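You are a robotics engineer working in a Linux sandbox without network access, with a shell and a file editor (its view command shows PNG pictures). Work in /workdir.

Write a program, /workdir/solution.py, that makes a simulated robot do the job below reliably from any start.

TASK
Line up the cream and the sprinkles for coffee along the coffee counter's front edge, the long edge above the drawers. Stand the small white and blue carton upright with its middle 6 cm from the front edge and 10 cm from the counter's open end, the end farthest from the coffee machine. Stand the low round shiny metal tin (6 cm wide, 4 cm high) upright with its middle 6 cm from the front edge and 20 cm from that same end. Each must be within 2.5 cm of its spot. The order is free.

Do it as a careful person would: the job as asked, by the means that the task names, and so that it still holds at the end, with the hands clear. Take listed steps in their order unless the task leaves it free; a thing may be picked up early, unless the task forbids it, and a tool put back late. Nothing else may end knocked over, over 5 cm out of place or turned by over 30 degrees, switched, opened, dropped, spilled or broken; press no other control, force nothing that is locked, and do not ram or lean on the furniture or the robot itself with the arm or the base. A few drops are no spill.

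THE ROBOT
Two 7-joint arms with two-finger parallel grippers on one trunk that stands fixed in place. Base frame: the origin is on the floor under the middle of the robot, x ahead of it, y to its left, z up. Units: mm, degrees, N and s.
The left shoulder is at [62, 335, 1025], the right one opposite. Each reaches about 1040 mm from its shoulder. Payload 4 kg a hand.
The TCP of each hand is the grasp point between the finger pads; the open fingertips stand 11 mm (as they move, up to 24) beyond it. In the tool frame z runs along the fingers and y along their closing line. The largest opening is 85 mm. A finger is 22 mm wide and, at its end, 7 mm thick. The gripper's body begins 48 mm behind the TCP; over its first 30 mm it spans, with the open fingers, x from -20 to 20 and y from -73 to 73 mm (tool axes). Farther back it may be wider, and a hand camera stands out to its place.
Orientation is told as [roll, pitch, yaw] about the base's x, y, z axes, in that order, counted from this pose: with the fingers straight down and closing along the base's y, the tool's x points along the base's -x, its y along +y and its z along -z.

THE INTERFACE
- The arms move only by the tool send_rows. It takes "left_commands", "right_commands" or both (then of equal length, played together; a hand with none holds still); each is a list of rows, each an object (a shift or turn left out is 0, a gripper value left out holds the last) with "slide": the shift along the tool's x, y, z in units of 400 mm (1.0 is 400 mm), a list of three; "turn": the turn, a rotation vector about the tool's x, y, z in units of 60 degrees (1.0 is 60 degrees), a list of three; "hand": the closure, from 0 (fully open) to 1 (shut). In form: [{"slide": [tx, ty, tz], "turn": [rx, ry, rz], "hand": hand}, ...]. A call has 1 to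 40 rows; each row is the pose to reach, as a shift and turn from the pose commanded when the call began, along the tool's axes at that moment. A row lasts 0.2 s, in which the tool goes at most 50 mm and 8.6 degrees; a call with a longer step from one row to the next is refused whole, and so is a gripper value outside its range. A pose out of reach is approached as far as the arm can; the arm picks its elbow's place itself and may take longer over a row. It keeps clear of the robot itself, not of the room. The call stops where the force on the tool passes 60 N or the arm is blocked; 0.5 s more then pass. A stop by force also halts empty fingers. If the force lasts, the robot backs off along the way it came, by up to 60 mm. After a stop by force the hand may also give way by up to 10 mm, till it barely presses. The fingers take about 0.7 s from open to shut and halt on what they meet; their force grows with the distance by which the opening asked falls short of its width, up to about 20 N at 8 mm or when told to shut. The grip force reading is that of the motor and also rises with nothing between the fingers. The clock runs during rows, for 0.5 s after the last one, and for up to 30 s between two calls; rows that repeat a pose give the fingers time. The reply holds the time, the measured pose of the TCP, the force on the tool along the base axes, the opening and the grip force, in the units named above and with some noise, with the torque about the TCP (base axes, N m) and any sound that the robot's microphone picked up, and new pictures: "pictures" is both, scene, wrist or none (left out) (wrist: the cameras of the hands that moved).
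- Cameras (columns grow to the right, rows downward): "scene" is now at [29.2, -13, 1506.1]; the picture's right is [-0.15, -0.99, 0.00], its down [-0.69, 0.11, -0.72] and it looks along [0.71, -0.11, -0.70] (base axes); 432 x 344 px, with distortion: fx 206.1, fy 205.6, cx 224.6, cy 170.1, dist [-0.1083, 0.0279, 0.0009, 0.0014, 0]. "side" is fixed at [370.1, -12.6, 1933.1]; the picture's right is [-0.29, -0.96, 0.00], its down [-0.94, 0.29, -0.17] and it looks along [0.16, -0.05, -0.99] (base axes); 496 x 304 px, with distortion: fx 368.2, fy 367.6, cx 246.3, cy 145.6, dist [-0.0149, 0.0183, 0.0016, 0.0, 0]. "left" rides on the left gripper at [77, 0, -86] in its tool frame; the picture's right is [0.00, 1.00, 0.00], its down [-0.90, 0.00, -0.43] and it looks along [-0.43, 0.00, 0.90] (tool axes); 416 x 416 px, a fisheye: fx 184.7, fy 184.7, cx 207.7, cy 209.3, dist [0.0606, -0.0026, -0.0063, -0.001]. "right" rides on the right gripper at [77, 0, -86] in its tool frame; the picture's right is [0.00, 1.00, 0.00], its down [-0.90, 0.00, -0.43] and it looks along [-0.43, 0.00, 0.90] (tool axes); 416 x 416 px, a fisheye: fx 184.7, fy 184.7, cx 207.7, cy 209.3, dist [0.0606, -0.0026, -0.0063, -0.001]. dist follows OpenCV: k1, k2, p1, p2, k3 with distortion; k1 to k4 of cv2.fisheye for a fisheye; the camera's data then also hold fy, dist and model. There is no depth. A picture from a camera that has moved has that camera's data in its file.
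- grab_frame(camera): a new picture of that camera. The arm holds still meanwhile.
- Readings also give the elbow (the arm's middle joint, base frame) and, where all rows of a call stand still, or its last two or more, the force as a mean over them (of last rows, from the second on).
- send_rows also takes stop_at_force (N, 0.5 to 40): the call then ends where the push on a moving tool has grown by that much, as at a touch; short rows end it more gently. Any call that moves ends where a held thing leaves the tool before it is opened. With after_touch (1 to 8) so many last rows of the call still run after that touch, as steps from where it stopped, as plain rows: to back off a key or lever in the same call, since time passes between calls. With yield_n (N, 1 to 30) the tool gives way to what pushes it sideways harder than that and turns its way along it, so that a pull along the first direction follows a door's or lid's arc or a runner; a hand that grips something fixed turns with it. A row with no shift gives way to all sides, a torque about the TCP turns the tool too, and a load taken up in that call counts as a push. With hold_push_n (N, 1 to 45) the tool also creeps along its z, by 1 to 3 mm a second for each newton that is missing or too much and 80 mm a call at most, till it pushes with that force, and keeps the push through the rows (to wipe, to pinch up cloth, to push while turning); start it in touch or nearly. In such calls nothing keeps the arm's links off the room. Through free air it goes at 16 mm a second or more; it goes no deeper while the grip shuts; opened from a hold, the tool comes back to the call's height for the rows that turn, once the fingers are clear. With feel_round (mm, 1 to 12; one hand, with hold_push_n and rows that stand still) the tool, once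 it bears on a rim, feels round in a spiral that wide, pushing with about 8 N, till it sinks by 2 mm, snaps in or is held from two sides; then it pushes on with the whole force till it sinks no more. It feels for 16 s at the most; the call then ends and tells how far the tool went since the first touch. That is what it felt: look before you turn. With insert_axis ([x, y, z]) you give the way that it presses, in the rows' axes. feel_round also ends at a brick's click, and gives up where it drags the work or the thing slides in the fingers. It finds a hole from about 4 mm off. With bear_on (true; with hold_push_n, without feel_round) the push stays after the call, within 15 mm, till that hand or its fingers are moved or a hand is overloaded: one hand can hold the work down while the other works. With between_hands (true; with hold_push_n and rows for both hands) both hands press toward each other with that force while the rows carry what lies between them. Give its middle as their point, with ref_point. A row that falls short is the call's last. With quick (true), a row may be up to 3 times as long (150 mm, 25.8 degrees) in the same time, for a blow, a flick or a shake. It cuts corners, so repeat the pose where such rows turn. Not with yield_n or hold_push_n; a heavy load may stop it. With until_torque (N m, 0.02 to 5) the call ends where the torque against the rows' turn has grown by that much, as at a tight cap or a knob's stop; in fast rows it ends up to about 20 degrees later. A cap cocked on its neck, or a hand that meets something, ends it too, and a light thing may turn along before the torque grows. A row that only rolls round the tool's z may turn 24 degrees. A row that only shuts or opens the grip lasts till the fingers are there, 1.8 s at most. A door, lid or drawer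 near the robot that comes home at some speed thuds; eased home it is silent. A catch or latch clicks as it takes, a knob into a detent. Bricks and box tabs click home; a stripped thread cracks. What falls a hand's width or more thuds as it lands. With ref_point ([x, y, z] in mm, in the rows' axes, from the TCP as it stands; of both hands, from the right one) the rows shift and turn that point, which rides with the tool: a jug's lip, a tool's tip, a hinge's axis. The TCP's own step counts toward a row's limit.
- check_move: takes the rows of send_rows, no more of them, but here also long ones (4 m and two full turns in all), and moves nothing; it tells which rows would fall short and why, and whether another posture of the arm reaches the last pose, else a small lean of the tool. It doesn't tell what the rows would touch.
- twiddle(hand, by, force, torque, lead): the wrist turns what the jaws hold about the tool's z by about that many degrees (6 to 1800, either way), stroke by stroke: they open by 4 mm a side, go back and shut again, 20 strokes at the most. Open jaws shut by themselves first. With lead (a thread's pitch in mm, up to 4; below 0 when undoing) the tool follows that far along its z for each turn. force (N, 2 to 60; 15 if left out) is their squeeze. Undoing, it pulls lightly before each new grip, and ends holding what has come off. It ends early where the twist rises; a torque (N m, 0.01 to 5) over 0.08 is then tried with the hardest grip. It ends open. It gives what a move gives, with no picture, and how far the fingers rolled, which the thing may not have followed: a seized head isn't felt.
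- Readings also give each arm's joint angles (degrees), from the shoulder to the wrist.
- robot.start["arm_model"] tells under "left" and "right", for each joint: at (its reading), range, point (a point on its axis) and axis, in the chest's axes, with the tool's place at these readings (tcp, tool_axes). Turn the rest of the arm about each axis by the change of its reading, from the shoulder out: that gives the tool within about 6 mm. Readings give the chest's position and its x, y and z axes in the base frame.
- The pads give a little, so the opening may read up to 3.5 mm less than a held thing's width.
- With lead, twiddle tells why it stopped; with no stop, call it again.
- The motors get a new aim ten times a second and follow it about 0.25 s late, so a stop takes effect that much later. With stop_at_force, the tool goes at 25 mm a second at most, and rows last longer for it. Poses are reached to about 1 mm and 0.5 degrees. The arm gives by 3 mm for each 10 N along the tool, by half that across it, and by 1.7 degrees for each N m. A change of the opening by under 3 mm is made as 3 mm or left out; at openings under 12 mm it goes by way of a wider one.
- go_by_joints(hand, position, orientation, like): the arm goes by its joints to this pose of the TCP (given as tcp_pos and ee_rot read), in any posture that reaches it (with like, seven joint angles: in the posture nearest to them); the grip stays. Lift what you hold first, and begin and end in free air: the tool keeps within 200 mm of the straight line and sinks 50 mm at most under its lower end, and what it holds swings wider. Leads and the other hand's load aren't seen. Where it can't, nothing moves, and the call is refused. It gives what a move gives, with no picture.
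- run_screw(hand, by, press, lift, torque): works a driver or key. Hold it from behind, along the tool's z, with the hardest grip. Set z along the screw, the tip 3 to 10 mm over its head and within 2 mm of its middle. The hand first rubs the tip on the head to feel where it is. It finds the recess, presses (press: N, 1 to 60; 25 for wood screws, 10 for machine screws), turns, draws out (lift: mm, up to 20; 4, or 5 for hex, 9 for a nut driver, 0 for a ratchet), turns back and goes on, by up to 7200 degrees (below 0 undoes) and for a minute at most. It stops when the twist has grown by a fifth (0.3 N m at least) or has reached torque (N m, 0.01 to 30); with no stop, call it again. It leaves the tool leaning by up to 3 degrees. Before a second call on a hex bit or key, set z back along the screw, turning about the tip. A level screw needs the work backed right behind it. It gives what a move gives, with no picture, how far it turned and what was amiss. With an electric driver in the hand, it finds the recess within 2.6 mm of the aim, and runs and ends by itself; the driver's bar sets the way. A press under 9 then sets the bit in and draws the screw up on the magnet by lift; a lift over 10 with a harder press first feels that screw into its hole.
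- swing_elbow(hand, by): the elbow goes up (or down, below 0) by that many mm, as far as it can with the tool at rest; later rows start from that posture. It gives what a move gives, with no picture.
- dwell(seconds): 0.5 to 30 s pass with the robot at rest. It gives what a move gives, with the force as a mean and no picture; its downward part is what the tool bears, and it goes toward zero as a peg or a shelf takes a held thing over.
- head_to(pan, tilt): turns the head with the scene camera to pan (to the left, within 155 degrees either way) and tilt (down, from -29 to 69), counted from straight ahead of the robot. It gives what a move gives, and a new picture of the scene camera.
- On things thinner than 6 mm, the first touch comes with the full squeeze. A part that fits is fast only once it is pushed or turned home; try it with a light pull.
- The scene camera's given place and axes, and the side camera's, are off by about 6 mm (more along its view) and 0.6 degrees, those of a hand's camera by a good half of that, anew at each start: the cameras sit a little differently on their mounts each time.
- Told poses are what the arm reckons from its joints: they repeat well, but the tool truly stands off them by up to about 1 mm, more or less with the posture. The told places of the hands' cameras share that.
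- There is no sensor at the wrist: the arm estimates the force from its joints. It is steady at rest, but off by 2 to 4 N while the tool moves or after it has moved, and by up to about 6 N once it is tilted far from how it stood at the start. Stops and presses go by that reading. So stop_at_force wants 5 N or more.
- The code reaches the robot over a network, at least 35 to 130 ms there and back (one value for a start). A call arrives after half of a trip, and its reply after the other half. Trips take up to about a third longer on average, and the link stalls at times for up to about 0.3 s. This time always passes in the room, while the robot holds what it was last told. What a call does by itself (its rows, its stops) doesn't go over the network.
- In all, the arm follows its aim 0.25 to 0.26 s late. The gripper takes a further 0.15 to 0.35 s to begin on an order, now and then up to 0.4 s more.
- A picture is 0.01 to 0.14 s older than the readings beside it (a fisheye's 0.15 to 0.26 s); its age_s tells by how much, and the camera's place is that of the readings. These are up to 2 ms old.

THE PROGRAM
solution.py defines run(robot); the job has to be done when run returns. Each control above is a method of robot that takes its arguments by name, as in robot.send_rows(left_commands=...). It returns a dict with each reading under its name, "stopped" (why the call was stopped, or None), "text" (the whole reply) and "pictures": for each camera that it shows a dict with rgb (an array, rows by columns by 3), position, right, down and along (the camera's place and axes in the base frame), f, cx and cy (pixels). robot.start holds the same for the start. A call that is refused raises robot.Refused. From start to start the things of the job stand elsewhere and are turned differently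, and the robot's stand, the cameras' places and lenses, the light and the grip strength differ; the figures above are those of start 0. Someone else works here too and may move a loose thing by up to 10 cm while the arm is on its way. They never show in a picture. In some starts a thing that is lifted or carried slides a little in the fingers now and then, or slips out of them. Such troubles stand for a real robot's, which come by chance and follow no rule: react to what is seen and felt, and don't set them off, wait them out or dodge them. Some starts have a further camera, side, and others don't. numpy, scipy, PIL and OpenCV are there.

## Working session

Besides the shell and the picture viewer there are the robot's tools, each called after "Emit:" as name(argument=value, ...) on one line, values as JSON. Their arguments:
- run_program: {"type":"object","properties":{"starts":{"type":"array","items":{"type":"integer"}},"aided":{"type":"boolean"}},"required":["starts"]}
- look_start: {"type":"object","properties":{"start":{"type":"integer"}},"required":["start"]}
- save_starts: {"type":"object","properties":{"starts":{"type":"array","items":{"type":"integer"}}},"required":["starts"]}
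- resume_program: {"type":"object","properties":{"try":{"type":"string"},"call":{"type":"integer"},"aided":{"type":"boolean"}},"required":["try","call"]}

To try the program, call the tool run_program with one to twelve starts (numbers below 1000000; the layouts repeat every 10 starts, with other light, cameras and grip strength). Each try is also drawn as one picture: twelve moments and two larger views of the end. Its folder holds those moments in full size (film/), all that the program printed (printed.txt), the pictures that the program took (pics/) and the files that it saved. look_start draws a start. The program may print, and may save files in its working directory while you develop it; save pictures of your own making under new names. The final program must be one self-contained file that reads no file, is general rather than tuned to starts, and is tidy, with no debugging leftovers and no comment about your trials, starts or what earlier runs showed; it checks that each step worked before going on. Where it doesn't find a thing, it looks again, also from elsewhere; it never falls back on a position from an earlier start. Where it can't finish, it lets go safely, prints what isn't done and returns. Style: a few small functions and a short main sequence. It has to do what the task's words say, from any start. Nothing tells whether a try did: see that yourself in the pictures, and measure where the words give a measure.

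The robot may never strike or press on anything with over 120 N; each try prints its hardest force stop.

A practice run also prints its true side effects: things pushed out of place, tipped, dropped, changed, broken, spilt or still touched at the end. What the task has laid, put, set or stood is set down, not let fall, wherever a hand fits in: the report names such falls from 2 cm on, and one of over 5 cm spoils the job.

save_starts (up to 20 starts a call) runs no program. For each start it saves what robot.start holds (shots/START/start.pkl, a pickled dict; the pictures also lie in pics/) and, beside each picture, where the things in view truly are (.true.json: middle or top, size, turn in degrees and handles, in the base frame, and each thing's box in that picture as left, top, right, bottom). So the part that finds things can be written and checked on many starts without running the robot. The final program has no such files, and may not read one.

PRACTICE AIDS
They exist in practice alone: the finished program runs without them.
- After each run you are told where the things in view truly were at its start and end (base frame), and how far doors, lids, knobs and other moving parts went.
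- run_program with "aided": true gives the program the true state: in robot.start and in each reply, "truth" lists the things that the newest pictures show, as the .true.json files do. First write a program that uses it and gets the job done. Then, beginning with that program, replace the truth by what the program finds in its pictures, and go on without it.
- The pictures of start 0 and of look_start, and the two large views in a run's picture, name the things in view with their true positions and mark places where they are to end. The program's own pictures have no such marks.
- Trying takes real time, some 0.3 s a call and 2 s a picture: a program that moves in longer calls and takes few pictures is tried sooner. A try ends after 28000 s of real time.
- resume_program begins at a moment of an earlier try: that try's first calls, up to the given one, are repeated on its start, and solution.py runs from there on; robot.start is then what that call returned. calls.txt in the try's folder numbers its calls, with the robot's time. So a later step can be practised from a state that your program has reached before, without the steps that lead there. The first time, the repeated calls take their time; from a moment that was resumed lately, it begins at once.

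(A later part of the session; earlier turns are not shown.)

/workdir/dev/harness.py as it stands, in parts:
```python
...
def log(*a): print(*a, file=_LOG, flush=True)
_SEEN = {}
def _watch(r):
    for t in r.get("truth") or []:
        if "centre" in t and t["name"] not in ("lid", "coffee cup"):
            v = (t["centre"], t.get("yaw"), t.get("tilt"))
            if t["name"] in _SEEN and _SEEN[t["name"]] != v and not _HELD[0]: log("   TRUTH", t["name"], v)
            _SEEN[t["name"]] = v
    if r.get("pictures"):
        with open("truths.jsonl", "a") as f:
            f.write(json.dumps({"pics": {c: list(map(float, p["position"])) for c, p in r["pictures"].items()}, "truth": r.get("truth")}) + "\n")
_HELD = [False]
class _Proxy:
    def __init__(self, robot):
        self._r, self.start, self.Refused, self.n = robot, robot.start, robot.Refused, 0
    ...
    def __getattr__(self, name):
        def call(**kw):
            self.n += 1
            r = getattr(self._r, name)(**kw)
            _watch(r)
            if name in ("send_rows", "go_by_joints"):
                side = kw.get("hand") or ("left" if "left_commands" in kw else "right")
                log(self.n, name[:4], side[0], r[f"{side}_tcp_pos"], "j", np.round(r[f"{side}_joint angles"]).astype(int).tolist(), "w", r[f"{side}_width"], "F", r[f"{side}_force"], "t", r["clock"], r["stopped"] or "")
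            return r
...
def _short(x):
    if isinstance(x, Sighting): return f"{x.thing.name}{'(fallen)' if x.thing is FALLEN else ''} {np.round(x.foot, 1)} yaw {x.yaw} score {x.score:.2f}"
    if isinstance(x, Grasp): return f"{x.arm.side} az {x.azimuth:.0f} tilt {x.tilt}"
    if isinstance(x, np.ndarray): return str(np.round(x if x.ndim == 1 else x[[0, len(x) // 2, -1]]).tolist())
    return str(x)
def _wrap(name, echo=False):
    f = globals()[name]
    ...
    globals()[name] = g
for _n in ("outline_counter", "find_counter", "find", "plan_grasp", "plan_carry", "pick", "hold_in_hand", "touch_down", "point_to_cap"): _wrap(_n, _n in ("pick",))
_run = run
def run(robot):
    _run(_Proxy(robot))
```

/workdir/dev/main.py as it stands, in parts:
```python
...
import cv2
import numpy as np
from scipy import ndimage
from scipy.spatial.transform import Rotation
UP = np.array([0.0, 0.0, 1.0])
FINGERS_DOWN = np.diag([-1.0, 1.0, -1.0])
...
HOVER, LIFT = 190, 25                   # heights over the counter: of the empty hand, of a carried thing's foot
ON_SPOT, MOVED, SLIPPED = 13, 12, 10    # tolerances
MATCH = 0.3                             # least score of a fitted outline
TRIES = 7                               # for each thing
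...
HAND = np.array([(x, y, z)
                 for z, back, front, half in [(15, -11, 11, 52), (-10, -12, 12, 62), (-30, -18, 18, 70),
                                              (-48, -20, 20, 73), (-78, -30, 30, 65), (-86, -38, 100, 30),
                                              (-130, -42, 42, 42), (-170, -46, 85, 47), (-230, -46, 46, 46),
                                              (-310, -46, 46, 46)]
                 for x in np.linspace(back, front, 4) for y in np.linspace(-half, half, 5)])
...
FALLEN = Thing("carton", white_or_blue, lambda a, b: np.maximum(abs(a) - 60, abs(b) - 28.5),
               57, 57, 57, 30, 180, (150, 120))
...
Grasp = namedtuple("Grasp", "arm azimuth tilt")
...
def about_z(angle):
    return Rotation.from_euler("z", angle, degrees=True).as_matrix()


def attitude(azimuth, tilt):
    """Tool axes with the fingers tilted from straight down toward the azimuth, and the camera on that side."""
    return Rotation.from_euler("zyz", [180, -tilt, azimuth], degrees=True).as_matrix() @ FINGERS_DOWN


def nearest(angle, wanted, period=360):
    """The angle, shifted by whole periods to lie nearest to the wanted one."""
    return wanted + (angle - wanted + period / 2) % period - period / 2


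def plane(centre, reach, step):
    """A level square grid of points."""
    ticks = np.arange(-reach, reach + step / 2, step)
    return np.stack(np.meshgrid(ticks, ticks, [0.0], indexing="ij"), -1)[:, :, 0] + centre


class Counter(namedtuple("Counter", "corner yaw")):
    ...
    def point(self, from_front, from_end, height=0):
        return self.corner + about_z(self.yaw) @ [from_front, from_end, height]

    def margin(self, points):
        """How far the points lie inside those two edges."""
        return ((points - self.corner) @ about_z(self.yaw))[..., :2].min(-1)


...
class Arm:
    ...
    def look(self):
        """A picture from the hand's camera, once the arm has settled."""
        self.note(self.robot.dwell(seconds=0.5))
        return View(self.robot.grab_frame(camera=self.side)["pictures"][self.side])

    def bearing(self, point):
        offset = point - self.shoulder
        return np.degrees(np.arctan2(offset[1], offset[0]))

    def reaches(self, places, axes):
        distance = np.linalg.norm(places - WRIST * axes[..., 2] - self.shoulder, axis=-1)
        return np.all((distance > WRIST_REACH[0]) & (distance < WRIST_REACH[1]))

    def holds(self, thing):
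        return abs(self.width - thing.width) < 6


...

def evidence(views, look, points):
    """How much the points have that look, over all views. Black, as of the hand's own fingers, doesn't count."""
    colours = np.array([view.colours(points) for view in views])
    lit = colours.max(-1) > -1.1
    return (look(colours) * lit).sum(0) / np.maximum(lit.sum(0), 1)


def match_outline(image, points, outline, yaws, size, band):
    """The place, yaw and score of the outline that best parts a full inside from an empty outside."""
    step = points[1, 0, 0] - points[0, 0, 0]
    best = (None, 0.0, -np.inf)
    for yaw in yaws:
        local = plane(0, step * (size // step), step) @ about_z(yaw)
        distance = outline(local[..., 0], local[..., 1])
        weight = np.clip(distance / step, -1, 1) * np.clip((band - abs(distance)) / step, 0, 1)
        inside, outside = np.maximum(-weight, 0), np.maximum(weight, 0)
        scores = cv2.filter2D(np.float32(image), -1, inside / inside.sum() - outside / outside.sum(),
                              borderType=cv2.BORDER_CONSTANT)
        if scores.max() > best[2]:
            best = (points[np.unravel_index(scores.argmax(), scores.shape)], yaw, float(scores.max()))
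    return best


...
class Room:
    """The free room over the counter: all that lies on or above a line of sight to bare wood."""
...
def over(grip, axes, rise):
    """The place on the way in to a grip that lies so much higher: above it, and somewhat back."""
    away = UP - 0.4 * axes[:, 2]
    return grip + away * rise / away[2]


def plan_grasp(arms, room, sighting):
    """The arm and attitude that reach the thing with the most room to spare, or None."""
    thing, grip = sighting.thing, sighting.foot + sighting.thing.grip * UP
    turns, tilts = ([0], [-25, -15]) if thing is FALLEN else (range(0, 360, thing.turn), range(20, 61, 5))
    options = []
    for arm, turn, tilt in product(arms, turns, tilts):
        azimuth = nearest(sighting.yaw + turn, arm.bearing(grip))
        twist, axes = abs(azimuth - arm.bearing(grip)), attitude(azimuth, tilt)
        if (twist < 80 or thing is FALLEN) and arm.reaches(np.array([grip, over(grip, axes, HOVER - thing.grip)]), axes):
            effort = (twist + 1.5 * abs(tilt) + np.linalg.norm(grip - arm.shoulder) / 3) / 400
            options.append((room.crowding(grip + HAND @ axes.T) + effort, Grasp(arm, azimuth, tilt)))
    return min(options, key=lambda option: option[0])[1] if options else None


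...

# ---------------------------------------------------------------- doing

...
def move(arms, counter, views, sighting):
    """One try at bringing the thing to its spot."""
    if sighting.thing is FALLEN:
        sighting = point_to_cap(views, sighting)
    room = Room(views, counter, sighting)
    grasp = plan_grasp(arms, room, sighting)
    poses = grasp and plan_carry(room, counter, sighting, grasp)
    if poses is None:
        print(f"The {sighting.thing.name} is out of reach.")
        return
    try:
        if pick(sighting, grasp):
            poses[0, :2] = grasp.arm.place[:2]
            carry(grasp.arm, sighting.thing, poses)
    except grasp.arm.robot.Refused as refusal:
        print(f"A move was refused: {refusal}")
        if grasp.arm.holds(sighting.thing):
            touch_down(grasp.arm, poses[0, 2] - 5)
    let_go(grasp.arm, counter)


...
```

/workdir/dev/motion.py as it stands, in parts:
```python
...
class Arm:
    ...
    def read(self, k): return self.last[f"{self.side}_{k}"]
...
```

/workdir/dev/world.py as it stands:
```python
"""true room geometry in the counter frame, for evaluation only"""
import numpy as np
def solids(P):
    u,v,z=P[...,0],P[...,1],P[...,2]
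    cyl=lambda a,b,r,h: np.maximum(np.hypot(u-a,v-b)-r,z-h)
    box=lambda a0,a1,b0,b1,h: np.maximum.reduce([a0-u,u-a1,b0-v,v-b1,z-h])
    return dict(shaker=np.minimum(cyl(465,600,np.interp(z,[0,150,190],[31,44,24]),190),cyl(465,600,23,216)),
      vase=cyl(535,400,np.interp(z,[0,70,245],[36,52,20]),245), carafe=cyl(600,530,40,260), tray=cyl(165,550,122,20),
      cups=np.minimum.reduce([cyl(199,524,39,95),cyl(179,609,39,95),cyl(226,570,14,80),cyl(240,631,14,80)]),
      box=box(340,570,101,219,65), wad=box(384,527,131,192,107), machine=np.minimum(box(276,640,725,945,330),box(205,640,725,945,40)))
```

```bash
cd /workdir/dev && python3 - <<'EOF'
s=open('main.py').read()
old=s[s.index('def evidence('):s.index('def match_outline(')]
new='''def evidence(views, look, points):
    """How much the points have that look. Steep views count most, and black, as of the fingers, doesn't count."""
    colours = np.array([view.colours(points) for view in views])
    rays = np.array([view.eye - points for view in views])
    weights = (colours.max(-1) > -1.1) * (rays[..., 2] / np.linalg.norm(rays, axis=-1)) ** 4
    return (look(colours) * weights).sum(0) / (weights.sum(0) + 1e-6)


'''
s=s.replace(old,new)
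s=s.replace("MATCH = 0.3 ","MATCH = 0.35").replace("13, 12, 10 ","13, 12, 14 ")
old=s[s.index('def plan_grasp('):s.index('# ---------------------------------------------------------------- doing')]
new='''def plan_grasps(arm, room, sighting):
    """The attitudes in which the arm reaches the thing, each with its cost, the roomiest first."""
    thing, grip = sighting.thing, sighting.foot + sighting.thing.grip * UP
    turns, tilts = ([0], [-25, -15]) if thing is FALLEN else (range(0, 360, thing.turn), range(20, 61, 5))
    options = []
    for turn, tilt in product(turns, tilts):
        azimuth = nearest(sighting.yaw + turn, arm.bearing(grip))
        twist, axes = abs(azimuth - arm.bearing(grip)), attitude(azimuth, tilt)
        way_in = np.array([grip, over(grip, axes, HOVER - thing.grip)])
        if (twist < 80 or thing is FALLEN) and arm.reaches(way_in, axes):
            effort = (twist + 1.5 * abs(tilt) + np.linalg.norm(grip - arm.shoulder) / 3) / 400
            options.append((room.crowding(grip + HAND @ axes.T) + effort, Grasp(arm, azimuth, tilt)))
    return sorted(options, key=lambda option: option[0])


def plan_carry(room, counter, sighting, grasp):
    """The cost and the poses (x, y, z, azimuth, tilt) of the freest curve that would slide the thing to its spot."""
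    thing, arm = sighting.thing, grasp.arm
    grip, goal = sighting.foot + thing.grip * UP, counter.point(*thing.spot)
    section = plane(0, 60, 15).reshape(-1, 3)
    section = section[thing.outline(section[:, 0], section[:, 1]) < 4] @ about_z(grasp.azimuth).T
    load = np.vstack([section + (z - thing.grip) * UP for z in (0, thing.face)]) @ attitude(*grasp[1:])
    pitch = 90 if thing is FALLEN else 0
    share = np.linspace(0, 1, int(np.linalg.norm((goal - grip)[:2]) / 25 + pitch / 12) + 2)[:, None]
    options = [(np.inf, None)]
    for azimuth in counter.yaw + np.arange(-90, 91, min(thing.turn, 90)):
        angles = grasp[1:] + share * [azimuth - grasp.azimuth, pitch]
        axes = np.array([attitude(*pair) for pair in angles])
        body = np.vstack([load, HAND]) @ axes.transpose(0, 2, 1)
        for bend in plane(0, 180, 60).reshape(-1, 3):
            places = grip + share * (goal - grip) + 2 * share * (1 - share) * bend
            places[:, 2] = goal[2] - body[:, :len(load), 2].min(1)
            inside = counter.margin(places)
            if arm.reaches(places + LIFT * UP, axes) and inside.min() >= min(inside[0], inside[-1]):
                crowding = room.crowding(places[:, None] + body)
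                effort = (abs(azimuth - arm.bearing(goal)) + np.linalg.norm(bend) / 3) / 400
                options.append((crowding.mean() + crowding[-1] + effort, np.hstack([places, angles])))
    return min(options, key=lambda option: option[0])


def plan(arms, room, counter, sighting):
    """The best grasp and the poses to carry the thing along, or None if no arm can do it."""
    best, least = None, np.inf
    for arm in arms:
        for grasp_cost, grasp in plan_grasps(arm, room, sighting)[:2]:
            carry_cost, poses = plan_carry(room, counter, sighting, grasp)
            if grasp_cost + carry_cost < least:
                best, least = (grasp, poses), grasp_cost + carry_cost
    return best


'''
s=s.replace(old,new)
s=s.replace('''    room = Room(views, counter, sighting)
    grasp = plan_grasp(arms, room, sighting)
    poses = grasp and plan_carry(room, counter, sighting, grasp)
    if poses is None:
        print(f"The {sighting.thing.name} is out of reach.")
        return
''','''    planned = plan(arms, Room(views, counter, sighting), counter, sighting)
    if planned is None:
        print(f"The {sighting.thing.name} is out of reach.")
        return
    grasp, poses = planned
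''')
open('main.py','w').write(s)

h=open('harness.py').read()
h=h.replace('''                log(self.n, name[:4], side[0], r[f"{side}_tcp_pos"], "j", np.round(r[f"{side}_joint angles"]).astype(int).tolist(), "w",''','''                cl = _clear(r, side)
                log(self.n, name[:4], side[0], r[f"{side}_tcp_pos"], "j", np.round(r[f"{side}_joint angles"]).astype(int).tolist(), "el", np.round(r[f"{side}_elbow"]).astype(int).tolist(), cl, "w",''')
h=h.replace('''_HELD = [False]
''','''_HELD = [False]
_TOP = []; _MIN = {}
'''+open('world.py').read().split('import numpy as np\n')[1]+'''
def _clear(r, side):
    if not _TOP: return ""
    p = np.array(r[f"{side}_tcp_pos"]); A = Rotation.from_euler("xyz", r[f"{side}_ee_rot"], degrees=True).as_matrix() @ FINGERS_DOWN
    el = np.array(r[f"{side}_elbow"]); sh = np.array([62, 335 if side == "left" else -335, 1025.])
    links = np.vstack([np.linspace(p - 310 * A[:, 2], el, 15), np.linspace(el, sh, 15)])
    H = p + HAND @ A.T
    d = {k: min(v.min(), w.min() - 50) for (k, v), w in zip(solids(H - _TOP[0]).items(), solids(links - _TOP[0]).values())}
    d["counter"] = np.maximum.reduce([_TOP[0][0] - links[:, 0], _TOP[0][1] - links[:, 1], links[:, 2] - 920]).min() - 50
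    c = _SEEN.get("double cream carton")
    if c:
        f = lambda P: np.maximum(np.linalg.norm(P[:, :2] - c[0][:2], axis=1) - 38, P[:, 2] - 1056).min()
        d["carton"] = f(links) - 50
        if np.linalg.norm(p[:2] - c[0][:2]) > 70: d["carton"] = min(d["carton"], f(H))
    k = min(d, key=d.get); _MIN[k] = min(_MIN.get(k, 999), round(d[k]))
    return f"{k}:{d[k]:.0f}"
''')
h=h.replace('''        if "centre" in t and t["name"] not in''','''        if t["name"] == "coffee counter" and not _TOP: _TOP.append(np.array(t["top"]) + [-150, -260, 0])
        if "centre" in t and t["name"] not in''')
h=h.replace('''    return str(x)
''','''    if type(x) is tuple: return " | ".join(map(_short, x))
    return str(x)
''')
h=h.replace('"plan_grasp", "plan_carry"','"plan"').replace('_wrap(_n, _n in ("pick",))','_wrap(_n)')
h=h.replace('''    _run(_Proxy(robot))
''','''    _run(_Proxy(robot))
    log("CLEAR", _MIN)
''')
open('harness.py','w').write(h)
EOF
cat > rep.py <<'EOF'
import sys,glob,re
for d in sorted(glob.glob(f'/workdir/runs/{sys.argv[1]}*')):
    try: L=open(d+'/log.txt').read().split('\n')
    except: continue
    print('==',d.split('/')[-1], [l for l in L if l.startswith('CLEAR')])
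    out=[]; holds=[]
    for l in L:
        if l.startswith('>> plan '):
            m=re.match(r'>> plan (\w+) az (\S+) tilt (\S+) \| \[\[(\S+), (\S+),.*, (\S+), \S+\]\]',l)
            out.append(f"\n   {m[1][0]} az{m[2]} t{m[3]} @{float(m[4]):.0f},{float(m[5]):.0f} ->{float(m[6]):.0f}" if m else '\n   '+l)
        elif l.startswith('>> pick'): out.append(l[8:].strip()); holds=[]
        elif l.startswith('>> hold'):
            m=re.match(r'>> hold_in_hand \[(.*?)\](?: true \[(.*?)\] tilt (\S+))?',l); holds.append((float(m[1].split(',')[2]),float(m[2].split()[2]) if m[2] else 0,m[3]))
        elif l.startswith('>> touch') and holds:
            out.append(f"n{len(holds)} seen{[int(h[0]-holds[0][0]) for h in (min(holds),max(holds),holds[-1])]} true{int(holds[-1][1]-holds[0][1])} tilt{holds[-1][2]} {l[14:].strip()}"); holds=[]
        elif l.startswith('>> find None'): out.append('NOTFOUND')
        elif 'stopped' in l and 'as much as was asked' not in l: out.append('STOP:'+l[l.index('stopped'):][:90])
    print('  ',' '.join(out).lstrip('\n '))
EOF
cat main.py harness.py > ../solution.py; python3 -c "
import sys; sys.path.insert(0,'/workdir'); import os; os.chdir('/tmp'); import solution"
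```

```text
(no output)
```

Emit:
run_program(starts=[42,43,44,45,46,47,48,49,50,51], aided=true)

```text
start 42: the program ran to its end; ended at 321 s after 258 calls; force stops 0; side effects: none; picture: runs/008_start42/film.png
truly, at the start (base frame, mm): double cream carton middle [629.0, 61.0, 986.0], turned 85.0 degrees; coffee counter top [500.0, 0.0, 920.0], turned 0.0 degrees; sprinkles tin middle [750.0, 250.0, 941.0], turned 0.0 degrees; coffee cup middle [559.0, 281.0, 970.0], turned 60.0 degrees; lid middle [629.0, 61.0, 1051.0], turned 85.0 degrees; round tray middle [515.0, 290.0, 930.0], turned 0.0 degrees; coffee cup middle [547.0, 356.0, 970.0], turned 20.0 degrees; tissue wad middle [799.0, -86.0, 1005.0]; coffee machine long key middle [626.0, 533.0, 1182.0], slid to -0.0 (shut 0.0, open 3.0); cocktail shaker cap middle [815.0, 340.0, 1122.0], turned 0.0 degrees; cup unit top drawer middle [589.0, 10.0, 761.0], slid to 0.0 (shut 0.0, open 450.0); tissue box middle [805.0, -100.0, 952.0], turned 2.0 degrees; cocktail shaker middle [815.0, 340.0, 1026.0], turned 0.0 degrees
truly, at the end (base frame, mm): double cream carton middle [406.0, -163.0, 986.0], turned 0.0 degrees; coffee counter top [500.0, 0.0, 920.0], turned 0.0 degrees; sprinkles tin middle [404.0, -63.0, 941.0], turned -117.0 degrees; lid middle [406.0, -163.0, 1051.0], turned 0.0 degrees; coffee cup middle [547.0, 356.0, 970.0], turned 20.0 degrees; coffee cup middle [559.0, 281.0, 970.0], turned 60.0 degrees; coffee machine long key middle [626.0, 533.0, 1182.0], slid to -0.0 (shut 0.0, open 3.0); round tray middle [515.0, 290.0, 930.0], turned 0.0 degrees; coffee machine espresso key middle [626.0, 610.0, 1182.0], slid to -0.0 (shut 0.0, open 3.0); coffee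 machine power key middle [626.0, 660.0, 1220.0], slid to -0.0 (shut 0.0, open 3.0); cocktail shaker cap middle [815.0, 340.0, 1122.0], turned 0.0 degrees; cocktail shaker middle [815.0, 340.0, 1026.0], turned 0.0 degrees; coffee machine middle [773.0, 575.0, 1085.0], turned -90.0 degrees
truly, parts that move: coffee machine long key slides from 0 (shut) to 3 (open) mm: -0 at the start, -0 to -0 on the way, -0 at the end; cup unit top drawer slides from 0 (shut) to 450 (open) mm: 0 at the start, 0 to 0 on the way, 0 at the end; coffee machine espresso key slides from 0 (shut) to 3 (open) mm: -0 at the start, -0 to -0 on the way, -0 at the end; coffee machine power key slides from 0 (shut) to 3 (open) mm: -0 at the start, -0 to -0 on the way, -0 at the end
The tin slipped or was held up on the way.
Done: the carton and the tin stand on their spots.

start 43: the program ran to its end; ended at 332 s after 265 calls; force stops 0; side effects: none; picture: runs/008_start43/film.png
truly, at the start (base frame, mm): double cream carton middle [618.0, -89.0, 986.0], turned 120.0 degrees; coffee counter top [550.0, -100.0, 920.0], turned 0.0 degrees; sprinkles tin middle [800.0, 150.0, 941.0], turned 0.0 degrees; coffee cup middle [609.0, 181.0, 970.0], turned 60.0 degrees; round tray middle [565.0, 190.0, 930.0], turned 0.0 degrees; coffee cup middle [597.0, 256.0, 970.0], turned 20.0 degrees; lid middle [618.0, -89.0, 1051.0], turned 120.0 degrees; coffee machine long key middle [676.0, 433.0, 1182.0], slid to -0.0 (shut 0.0, open 3.0); cocktail shaker cap middle [865.0, 240.0, 1122.0], turned 0.0 degrees
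truly, at the end (base frame, mm): double cream carton middle [459.0, -265.0, 986.0], turned 90.0 degrees; coffee counter top [550.0, -100.0, 920.0], turned 0.0 degrees; sprinkles tin middle [453.0, -162.0, 941.0], turned -103.0 degrees; lid middle [459.0, -265.0, 1051.0], turned 90.0 degrees; coffee machine long key middle [676.0, 433.0, 1182.0], slid to -0.0 (shut 0.0, open 3.0); coffee cup middle [597.0, 256.0, 970.0], turned 20.0 degrees; coffee cup middle [609.0, 181.0, 970.0], turned 60.0 degrees; round tray middle [565.0, 190.0, 930.0], turned 0.0 degrees; coffee machine middle [823.0, 475.0, 1085.0], turned -90.0 degrees
truly, parts that move: coffee machine long key slides from 0 (shut) to 3 (open) mm: -0 at the start, -0 to -0 on the way, -0 at the end; coffee machine espresso key slides from 0 (shut) to 3 (open) mm: -0 at the start, -0 to -0 on the way, -0 at the end; coffee machine power key slides from 0 (shut) to 3 (open) mm: -0 at the start, -0 to -0 on the way, -0 at the end; cup unit top drawer slides from 0 (shut) to 450 (open) mm: 0 at the start, 0 to 0 on the way, 0 at the end
The carton slipped or was held up on the way.
The carton slipped or was held up on the way.
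A move was refused: it found no way there; nothing moved
Not done: the carton was not seen standing on its spot.
Not done: the tin was not seen standing on its spot.

start 44: the program ran to its end; ended at 310 s after 245 calls; force stops 0; side effects: none; picture: runs/008_start44/film.png
truly, at the start (base frame, mm): double cream carton middle [675.0, -70.0, 986.0], turned -175.0 degrees; coffee counter top [600.0, -50.0, 920.0], turned 0.0 degrees; sprinkles tin middle [850.0, 200.0, 941.0], turned 0.0 degrees; lid middle [675.0, -70.0, 1051.0], turned -176.0 degrees; coffee cup middle [659.0, 231.0, 970.0], turned 60.0 degrees; round tray middle [615.0, 240.0, 930.0], turned 0.0 degrees; coffee cup middle [647.0, 306.0, 970.0], turned 20.0 degrees
truly, at the end (base frame, mm): double cream carton middle [508.0, -214.0, 986.0], turned -180.0 degrees; coffee counter top [600.0, -50.0, 920.0], turned 0.0 degrees; sprinkles tin middle [512.0, -114.0, 941.0], turned -102.0 degrees; lid middle [508.0, -214.0, 1051.0], turned -180.0 degrees; coffee cup middle [647.0, 306.0, 970.0], turned 20.0 degrees; coffee machine long key middle [726.0, 483.0, 1182.0], slid to -0.0 (shut 0.0, open 3.0); coffee cup middle [659.0, 231.0, 970.0], turned 60.0 degrees; round tray middle [615.0, 240.0, 930.0], turned 0.0 degrees; coffee machine espresso key middle [726.0, 560.0, 1182.0], slid to -0.0 (shut 0.0, open 3.0); coffee machine power key middle [726.0, 610.0, 1220.0], slid to -0.0 (shut 0.0, open 3.0)
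truly, parts that move: coffee machine long key slides from 0 (shut) to 3 (open) mm: -0 at the start, -0 to -0 on the way, -0 at the end; coffee machine espresso key slides from 0 (shut) to 3 (open) mm: -0 at the start, -0 to -0 on the way, -0 at the end; coffee machine power key slides from 0 (shut) to 3 (open) mm: -0 at the start, -0 to -0 on the way, -0 at the end; cup unit top drawer slides from 0 (shut) to 450 (open) mm: 0 at the start, 0 to 0 on the way, 0 at the end
The tin slipped or was held up on the way.
Done: the carton and the tin stand on their spots.

start 45: the program ran to its end; ended at 261 s after 206 calls; force stops 0; side effects: none; picture: runs/008_start45/film.png
truly, at the start (base frame, mm): double cream carton middle [644.0, -82.0, 986.0], turned 177.0 degrees; coffee counter top [550.0, -50.0, 920.0], turned 0.0 degrees; sprinkles tin middle [800.0, 200.0, 941.0], turned 0.0 degrees; lid middle [644.0, -82.0, 1051.0], turned 177.0 degrees; coffee cup middle [609.0, 231.0, 970.0], turned 60.0 degrees; round tray middle [565.0, 240.0, 930.0], turned 0.0 degrees; coffee cup middle [597.0, 306.0, 970.0], turned 20.0 degrees
truly, at the end (base frame, mm): double cream carton middle [459.0, -211.0, 986.0], turned -180.0 degrees; coffee counter top [550.0, -50.0, 920.0], turned 0.0 degrees; sprinkles tin middle [455.0, -108.0, 941.0], turned -106.0 degrees; lid middle [459.0, -211.0, 1051.0], turned -180.0 degrees; coffee cup middle [597.0, 306.0, 970.0], turned 20.0 degrees; coffee cup middle [609.0, 231.0, 970.0], turned 60.0 degrees; round tray middle [565.0, 240.0, 930.0], turned 0.0 degrees; cocktail shaker cap middle [865.0, 290.0, 1122.0], turned 0.0 degrees
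truly, parts that move: coffee machine long key slides from 0 (shut) to 3 (open) mm: -0 at the start, -0 to -0 on the way, -0 at the end; coffee machine espresso key slides from 0 (shut) to 3 (open) mm: -0 at the start, -0 to -0 on the way, -0 at the end; cup unit top drawer slides from 0 (shut) to 450 (open) mm: 0 at the start, 0 to 0 on the way, 0 at the end
Done: the carton and the tin stand on their spots.

start 46: the program ran to its end; ended at 260 s after 211 calls; force stops 0; side effects: none; picture: runs/008_start46/film.png
truly, at the start (base frame, mm): double cream carton middle [731.0, -42.0, 986.0], turned -116.0 degrees; coffee counter top [600.0, -50.0, 920.0], turned 0.0 degrees; sprinkles tin middle [850.0, 200.0, 941.0], turned 0.0 degrees; coffee cup middle [659.0, 231.0, 970.0], turned 60.0 degrees; round tray middle [615.0, 240.0, 930.0], turned 0.0 degrees; coffee cup middle [647.0, 306.0, 970.0], turned 20.0 degrees; lid middle [731.0, -42.0, 1051.0], turned -117.0 degrees
truly, at the end (base frame, mm): double cream carton middle [510.0, -210.0, 986.0], turned 180.0 degrees; coffee counter top [600.0, -50.0, 920.0], turned 0.0 degrees; sprinkles tin middle [509.0, -110.0, 941.0], turned -87.0 degrees; lid middle [510.0, -210.0, 1051.0], turned 180.0 degrees; coffee cup middle [647.0, 306.0, 970.0], turned 20.0 degrees; coffee machine long key middle [726.0, 483.0, 1182.0], slid to -0.0 (shut 0.0, open 3.0); coffee cup middle [659.0, 231.0, 970.0], turned 60.0 degrees; round tray middle [615.0, 240.0, 930.0], turned 0.0 degrees; coffee machine espresso key middle [726.0, 560.0, 1182.0], slid to -0.0 (shut 0.0, open 3.0); coffee machine power key middle [726.0, 610.0, 1220.0], slid to -0.0 (shut 0.0, open 3.0)
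truly, parts that move: coffee machine long key slides from 0 (shut) to 3 (open) mm: -0 at the start, -0 to -0 on the way, -0 at the end; coffee machine espresso key slides from 0 (shut) to 3 (open) mm: -0 at the start, -0 to -0 on the way, -0 at the end; coffee machine power key slides from 0 (shut) to 3 (open) mm: -0 at the start, -0 to -0 on the way, -0 at the end; cup unit top drawer slides from 0 (shut) to 450 (open) mm: 0 at the start, 0 to 0 on the way, 0 at the end; cup unit middle drawer slides from 0 (shut) to 450 (open) mm: 0 at the start, 0 to 0 on the way, 0 at the end
Done: the carton and the tin stand on their spots.

start 47: the program ran to its end; ended at 408 s after 308 calls; force stops 0; side effects: none; picture: runs/008_start47/film.png
truly, at the start (base frame, mm): double cream carton middle [691.0, -34.0, 986.0], turned 91.0 degrees; coffee counter top [600.0, -100.0, 920.0], turned 0.0 degrees; sprinkles tin middle [850.0, 150.0, 941.0], turned 0.0 degrees; coffee cup middle [659.0, 181.0, 970.0], turned 60.0 degrees; coffee cup middle [647.0, 256.0, 970.0], turned 20.0 degrees; round tray middle [615.0, 190.0, 930.0], turned 0.0 degrees; lid middle [691.0, -34.0, 1051.0], turned 91.0 degrees
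truly, at the end (base frame, mm): double cream carton middle [509.0, -266.0, 986.0], turned 90.0 degrees; coffee counter top [600.0, -100.0, 920.0], turned 0.0 degrees; sprinkles tin middle [505.0, -165.0, 941.0], turned -54.0 degrees; lid middle [509.0, -266.0, 1051.0], turned 90.0 degrees; coffee machine long key middle [726.0, 433.0, 1182.0], slid to -0.0 (shut 0.0, open 3.0); coffee cup middle [647.0, 256.0, 970.0], turned 20.0 degrees; coffee cup middle [659.0, 181.0, 970.0], turned 60.0 degrees; round tray middle [615.0, 190.0, 930.0], turned 0.0 degrees
truly, parts that move: coffee machine long key slides from 0 (shut) to 3 (open) mm: -0 at the start, -0 to -0 on the way, -0 at the end; coffee machine espresso key slides from 0 (shut) to 3 (open) mm: -0 at the start, -0 to -0 on the way, -0 at the end; coffee machine power key slides from 0 (shut) to 3 (open) mm: -0 at the start, -0 to -0 on the way, -0 at the end; cup unit top drawer slides from 0 (shut) to 450 (open) mm: 0 at the start, 0 to 0 on the way, 0 at the end; cup unit middle drawer slides from 0 (shut) to 450 (open) mm: 0 at the start, 0 to 0 on the way, 0 at the end
The tin slipped or was held up on the way.
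The tin slipped or was held up on the way.
Done: the carton and the tin stand on their spots.

start 48: the program ran to its end; ended at 458 s after 367 calls; force stops 0; side effects: none; picture: runs/008_start48/film.png
truly, at the start (base frame, mm): double cream carton middle [593.0, -52.0, 986.0], turned -82.0 degrees; coffee counter top [500.0, -100.0, 920.0], turned 0.0 degrees; sprinkles tin middle [750.0, 150.0, 941.0], turned 0.0 degrees; lid middle [593.0, -52.0, 1051.0], turned -82.0 degrees; coffee cup middle [559.0, 181.0, 970.0], turned 60.0 degrees; round tray middle [515.0, 190.0, 930.0], turned 0.0 degrees; coffee cup middle [547.0, 256.0, 970.0], turned 20.0 degrees; tissue wad middle [799.0, -186.0, 1005.0]; cup unit top drawer middle [589.0, -90.0, 761.0], slid to 0.0 (shut 0.0, open 450.0); tissue box middle [805.0, -200.0, 952.0], turned 2.0 degrees; coffee machine long key middle [626.0, 433.0, 1182.0], slid to -0.0 (shut 0.0, open 3.0)
truly, at the end (base frame, mm): double cream carton middle [417.0, -261.0, 986.0], turned -90.0 degrees; coffee counter top [500.0, -100.0, 920.0], turned 0.0 degrees; sprinkles tin middle [412.0, -159.0, 941.0], turned -90.0 degrees; lid middle [417.0, -261.0, 1051.0], turned -90.0 degrees; coffee machine long key middle [626.0, 433.0, 1182.0], slid to -0.0 (shut 0.0, open 3.0); coffee cup middle [547.0, 256.0, 970.0], turned 20.0 degrees; coffee machine espresso key middle [626.0, 510.0, 1182.0], slid to -0.0 (shut 0.0, open 3.0); coffee cup middle [559.0, 181.0, 970.0], turned 60.0 degrees; round tray middle [515.0, 190.0, 930.0], turned 0.0 degrees; coffee machine middle [773.0, 475.0, 1085.0], turned -90.0 degrees; cocktail shaker cap middle [815.0, 240.0, 1122.0], turned 0.0 degrees; bean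 hopper middle [815.0, 475.0, 1273.0], turned -90.0 degrees; hopper lid middle [815.0, 475.0, 1307.0], turned -90.0 degrees; cocktail shaker middle [815.0, 240.0, 1026.0], turned 0.0 degrees; tissue wad middle [799.0, -186.0, 1005.0]
truly, parts that move: cup unit top drawer slides from 0 (shut) to 450 (open) mm: 0 at the start, 0 to 0 on the way, 0 at the end; coffee machine long key slides from 0 (shut) to 3 (open) mm: -0 at the start, -0 to -0 on the way, -0 at the end; coffee machine espresso key slides from 0 (shut) to 3 (open) mm: -0 at the start, -0 to -0 on the way, -0 at the end; coffee machine power key slides from 0 (shut) to 3 (open) mm: -0 at the start, -0 to -0 on the way, -0 at the end
The carton slipped or was held up on the way.
The carton slipped or was held up on the way.
The carton slipped or was held up on the way.
The carton slipped or was held up on the way.
Done: the carton and the tin stand on their spots.

start 49: the program ran to its end; ended at 425 s after 334 calls; force stops 0; side effects: none; picture: runs/008_start49/film.png
truly, at the start (base frame, mm): double cream carton middle [620.0, 64.0, 986.0], turned 121.0 degrees; coffee counter top [550.0, 0.0, 920.0], turned 0.0 degrees; sprinkles tin middle [800.0, 250.0, 941.0], turned 0.0 degrees; coffee cup middle [609.0, 281.0, 970.0], turned 60.0 degrees; lid middle [620.0, 64.0, 1051.0], turned 121.0 degrees; coffee cup middle [597.0, 356.0, 970.0], turned 20.0 degrees; round tray middle [565.0, 290.0, 930.0], turned 0.0 degrees; coffee machine long key middle [676.0, 533.0, 1182.0], slid to -0.0 (shut 0.0, open 3.0)
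truly, at the end (base frame, mm): double cream carton middle [459.0, -162.0, 986.0], turned 91.0 degrees; coffee counter top [550.0, 0.0, 920.0], turned 0.0 degrees; sprinkles tin middle [461.0, -61.0, 941.0], turned 154.0 degrees; lid middle [459.0, -162.0, 1051.0], turned 91.0 degrees; coffee cup middle [597.0, 356.0, 970.0], turned 20.0 degrees; coffee cup middle [609.0, 281.0, 970.0], turned 60.0 degrees; round tray middle [565.0, 290.0, 930.0], turned 0.0 degrees; coffee machine power key middle [676.0, 660.0, 1220.0], slid to -0.0 (shut 0.0, open 3.0); cocktail shaker cap middle [865.0, 340.0, 1122.0], turned 0.0 degrees
truly, parts that move: coffee machine long key slides from 0 (shut) to 3 (open) mm: -0 at the start, -0 to -0 on the way, -0 at the end; coffee machine espresso key slides from 0 (shut) to 3 (open) mm: -0 at the start, -0 to -0 on the way, -0 at the end; coffee machine power key slides from 0 (shut) to 3 (open) mm: -0 at the start, -0 to -0 on the way, -0 at the end; cup unit top drawer slides from 0 (shut) to 450 (open) mm: 0 at the start, 0 to 0 on the way, 0 at the end; cup unit middle drawer slides from 0 (shut) to 450 (open) mm: 0 at the start, 0 to 0 on the way, 0 at the end
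The tin slipped or was held up on the way.
The tin slipped or was held up on the way.
The tin slipped or was held up on the way.
The tin slipped or was held up on the way.
Done: the carton and the tin stand on their spots.

start 50: the program ran to its end; ended at 427 s after 335 calls; force stops 0; side effects: none; picture: runs/008_start50/film.png
truly, at the start (base frame, mm): double cream carton middle [626.0, -12.0, 986.0], turned -17.0 degrees; coffee counter top [550.0, -100.0, 920.0], turned 0.0 degrees; sprinkles tin middle [800.0, 150.0, 941.0], turned 0.0 degrees; lid middle [626.0, -12.0, 1051.0], turned -17.0 degrees; coffee cup middle [609.0, 181.0, 970.0], turned 60.0 degrees; round tray middle [565.0, 190.0, 930.0], turned 0.0 degrees; coffee cup middle [597.0, 256.0, 970.0], turned 20.0 degrees; coffee machine long key middle [676.0, 433.0, 1182.0], slid to -0.0 (shut 0.0, open 3.0); cocktail shaker cap middle [865.0, 240.0, 1122.0], turned 0.0 degrees
truly, at the end (base frame, mm): double cream carton middle [462.0, -263.0, 986.0], turned -90.0 degrees; coffee counter top [550.0, -100.0, 920.0], turned 0.0 degrees; sprinkles tin middle [456.0, -157.0, 941.0], turned -111.0 degrees; lid middle [462.0, -263.0, 1051.0], turned -90.0 degrees; coffee cup middle [597.0, 256.0, 970.0], turned 20.0 degrees; coffee cup middle [609.0, 181.0, 970.0], turned 60.0 degrees; coffee machine power key middle [676.0, 560.0, 1220.0], slid to -0.0 (shut 0.0, open 3.0); round tray middle [565.0, 190.0, 930.0], turned 0.0 degrees; coffee machine middle [823.0, 475.0, 1085.0], turned -90.0 degrees; cocktail shaker cap middle [865.0, 240.0, 1122.0], turned 0.0 degrees
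truly, parts that move: coffee machine long key slides from 0 (shut) to 3 (open) mm: -0 at the start, -0 to -0 on the way, -0 at the end; coffee machine espresso key slides from 0 (shut) to 3 (open) mm: -0 at the start, -0 to -0 on the way, -0 at the end; coffee machine power key slides from 0 (shut) to 3 (open) mm: -0 at the start, -0 to -0 on the way, -0 at the end; cup unit top drawer slides from 0 (shut) to 450 (open) mm: 0 at the start, 0 to 0 on the way, 0 at the end
The carton slipped or was held up on the way.
The carton slipped or was held up on the way.
The tin slipped or was held up on the way.
Done: the carton and the tin stand on their spots.

start 51: the program ran to its end; ended at 304 s after 246 calls; force stops 0; side effects: none; picture: runs/008_start51/film.png
truly, at the start (base frame, mm): double cream carton middle [687.0, -58.0, 986.0], turned 32.0 degrees; coffee counter top [600.0, -50.0, 920.0], turned 0.0 degrees; sprinkles tin middle [850.0, 200.0, 941.0], turned 0.0 degrees; coffee cup middle [659.0, 231.0, 970.0], turned 60.0 degrees; round tray middle [615.0, 240.0, 930.0], turned 0.0 degrees; coffee cup middle [647.0, 306.0, 970.0], turned 20.0 degrees; lid middle [687.0, -58.0, 1051.0], turned 32.0 degrees; coffee machine long key middle [726.0, 483.0, 1182.0], slid to -0.0 (shut 0.0, open 3.0)
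truly, at the end (base frame, mm): double cream carton middle [506.0, -215.0, 986.0], turned 0.0 degrees; coffee counter top [600.0, -50.0, 920.0], turned 0.0 degrees; sprinkles tin middle [505.0, -114.0, 941.0], turned -87.0 degrees; lid middle [506.0, -215.0, 1051.0], turned 0.0 degrees; coffee cup middle [647.0, 306.0, 970.0], turned 20.0 degrees; coffee machine long key middle [726.0, 483.0, 1182.0], slid to -0.0 (shut 0.0, open 3.0); coffee cup middle [659.0, 231.0, 970.0], turned 60.0 degrees; round tray middle [615.0, 240.0, 930.0], turned 0.0 degrees
truly, parts that move: coffee machine long key slides from 0 (shut) to 3 (open) mm: -0 at the start, -0 to -0 on the way, -0 at the end; coffee machine espresso key slides from 0 (shut) to 3 (open) mm: -0 at the start, -0 to -0 on the way, -0 at the end; coffee machine power key slides from 0 (shut) to 3 (open) mm: -0 at the start, -0 to -0 on the way, -0 at the end; cup unit top drawer slides from 0 (shut) to 450 (open) mm: 0 at the start, 0 to 0 on the way, 0 at the end; cup unit middle drawer slides from 0 (shut) to 450 (open) mm: 0 at the start, 0 to 0 on the way, 0 at the end
The carton slipped or was held up on the way.
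Done: the carton and the tin stand on their spots.
```

```bash
cd /workdir && python3 dev/rep.py 008; tail -8 runs/008_start43/log.txt | cut -c1-200
```

```text
== 008_start42 ["CLEAR {'machine': 104, 'counter': 176, 'carton': 11, 'cups': 94, 'wad': 102, 'box': 49, 'tray': 33}"]
   l az-6 t20 @628,60 ->-90 True n15 seen[-12, 0, -12] true-10 tilt1 True 
   l az45 t40 @748,250 ->-75 True n18 seen[-24, 0, -24] true-25 tilt0 True 
   l az-45 t25 @477,-31 ->-60 True n6 seen[-3, 0, -3] true-1 tilt0 True
== 008_start43 ["CLEAR {'machine': 114, 'carton': 28, 'cups': 91, 'box': 83, 'wad': 236, 'tray': 28}"]
   r az30 t20 @619,-88 ->1 True n2 seen[-24, 0, -24] true-23 tilt0 True 
   r az30 t20 @619,-88 ->1 True n4 seen[-24, 0, -24] true-27 tilt2 True 
   r az24 t20 @593,-119 ->1 True n10 seen[0, 0, 0] true-1 tilt1 True 
   l az45 t55 @801,154 ->-59 True n21 seen[0, 0, 0] true0 tilt1 True
== 008_start44 ["CLEAR {'cups': 31, 'carton': 32, 'machine': 115, 'box': 48, 'wad': 128, 'shaker': 89, 'tray': 41}"]
   r az6 t20 @677,-72 ->0 True n11 seen[-9, 0, -6] true-6 tilt1 True 
   l az30 t45 @852,197 ->-75 True n2 seen[-24, 0, -24] true-19 tilt3 True 
   l az30 t45 @852,197 ->-75 True n21 seen[-9, 0, -9] true-7 tilt1 True
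== 008_start45 ["CLEAR {'machine': 111, 'carton': 29, 'cups': 93, 'box': 51, 'wad': 133, 'tray': 31}"]
   r az0 t20 @642,-80 ->0 True n12 seen[-3, 0, -3] true-1 tilt1 True 
   l az45 t45 @803,203 ->-60 True n21 seen[-3, 0, -3] true0 tilt0 True
== 008_start46 ["CLEAR {'cups': 30, 'box': 44, 'carton': 22, 'machine': 113, 'wad': 95, 'shaker': 90, 'tray': 40}"]
   l az-27 t30 @735,-44 ->-90 True n14 seen[-3, 0, -3] true-1 tilt0 True 
   l az30 t45 @855,201 ->-60 True n21 seen[-6, 0, -6] true-3 tilt1 True
== 008_start47 ["CLEAR {'cups': 27, 'carton': 9, 'box': 46, 'tray': 37, 'machine': 118, 'wad': 234}"]
   r az0 t20 @690,-33 ->0 True n14 seen[-6, 0, -6] true-4 tilt1 True 
   l az30 t50 @851,150 ->-60 True n10 seen[-15, 0, -15] true-10 tilt2 True 
   l az-30 t35 @733,-38 ->-75 False 
   l az-30 t20 @644,-59 ->-45 True n2 seen[-24, 0, -24] true-22 tilt3 True 
   l az-30 t20 @644,-59 ->-45 True n9 seen[-3, 0, -3] true-4 tilt0 True
== 008_start48 ["CLEAR {'machine': 96, 'counter': 216, 'carton': 29, 'cups': 31, 'box': 74, 'tray': 43, 'shaker': 46}"]
   r az9 t20 @596,-50 ->0 True n2 seen[0, 36, 36] true0 tilt0 True 
   r az9 t20 @596,-50 ->0 True n6 seen[-36, 0, -36] true0 tilt0 True 
   r az0 t20 @538,-120 ->0 True n2 seen[-36, 0, -36] true0 tilt1 True 
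   r az0 t20 @540,-120 ->0 True n3 seen[-30, 0, -30] true-1 tilt1 True 
   r az0 t20 @526,-137 ->0 True n9 seen[0, 3, 0] true0 tilt0 True 
   l az30 t40 @754,154 ->-60 True n21 seen[0, 0, 0] true0 tilt0 True
== 008_start49 ["CLEAR {'machine': 113, 'wad': 236, 'counter': 246, 'carton': 12, 'cups': 135, 'box': 48, 'tray': 32, 'vase': 92}"]
   r az30 t20 @625,66 ->0 True n14 seen[0, 0, 0] true-2 tilt0 True 
   l az45 t45 @807,254 ->-90 True n16 seen[-24, 0, -24] true-25 tilt0 True 
   l az-30 t20 @574,-18 ->-60 True n4 seen[-18, 0, -18] true-16 tilt1 True 
   r az15 t25 @529,2 ->-45 True n2 seen[-24, 0, -24] true-19 tilt1 True 
   r az15 t25 @529,4 ->-90 True n6 seen[-18, 0, -18] true0 tilt0 True
== 008_start50 ["CLEAR {'machine': 113, 'wad': 105, 'carton': 39, 'box': 76, 'cups': 51, 'tray': 26}"]
   r az72 t20 @628,-7 ->0 True n5 seen[-30, 0, -30] true-26 tilt1 True 
   r az57 t20 @592,-55 ->0 True n6 seen[-33, 0, -33] true1 tilt0 True 
   r az30 t20 @541,-132 ->0 True n9 seen[-6, 0, -6] true-6 tilt1 True 
   l az45 t55 @805,156 ->-75 True n3 seen[-27, 0, -27] true-25 tilt0 True 
   l az30 t40 @796,132 ->-75 True n20 seen[-3, 0, 0] true-1 tilt0 True
== 008_start51 ["CLEAR {'cups': 30, 'carton': 6, 'machine': 116, 'box': 45, 'wad': 236, 'tray': 40}"]
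   r az33 t20 @685,-60 ->0 True n10 seen[-15, 0, -15] true-12 tilt1 True 
   r az6 t25 @541,-182 ->0 True n4 seen[0, 0, 0] true-1 tilt0 True 
   l az30 t45 @851,199 ->-60 True n21 seen[-12, 0, -12] true-8 tilt0 True
>> hold_in_hand [1.0, 3.0, -33.0] true [-5.  0. -7.] tilt 1
   TRUTH sprinkles tin ([453.0, -162.0, 941.0], -103.0, 0)
261 send l [455.1, -165.8, 947.8] j [16, 39, -44, 116, 155, 23, -132] el [311, 264, 1356] carton:31 w 60.9 F [-1.0, 2.1, 0.4] t 320.7 stopped in row 7 (left hand): the force on the tool changed by as 
>> touch_down True 
262 send l [455.1, -165.8, 947.8] j [16, 39, -44, 116, 155, 23, -132] el [311, 264, 1356] carton:31 w 85.3 F [-0.6, 1.6, -0.3] t 322.3 
263 send l [431.7, -129.5, 1110.8] j [20, 11, -30, 109, 144, -9, -134] el [136, 310, 1438] carton:74 w 85.3 F [-0.5, 2.0, -1.6] t 324.8 
264 send l [430.5, 329.9, 1201.6] j [56, 24, 94, 70, 154, -110, -151] el [169, 190, 1407] machine:145 w 85.3 F [0.9, 0.4, 0.9] t 332.2 
CLEAR {'machine': 114, 'carton': 28, 'cups': 91, 'box': 83, 'wad': 236, 'tray': 28}
```

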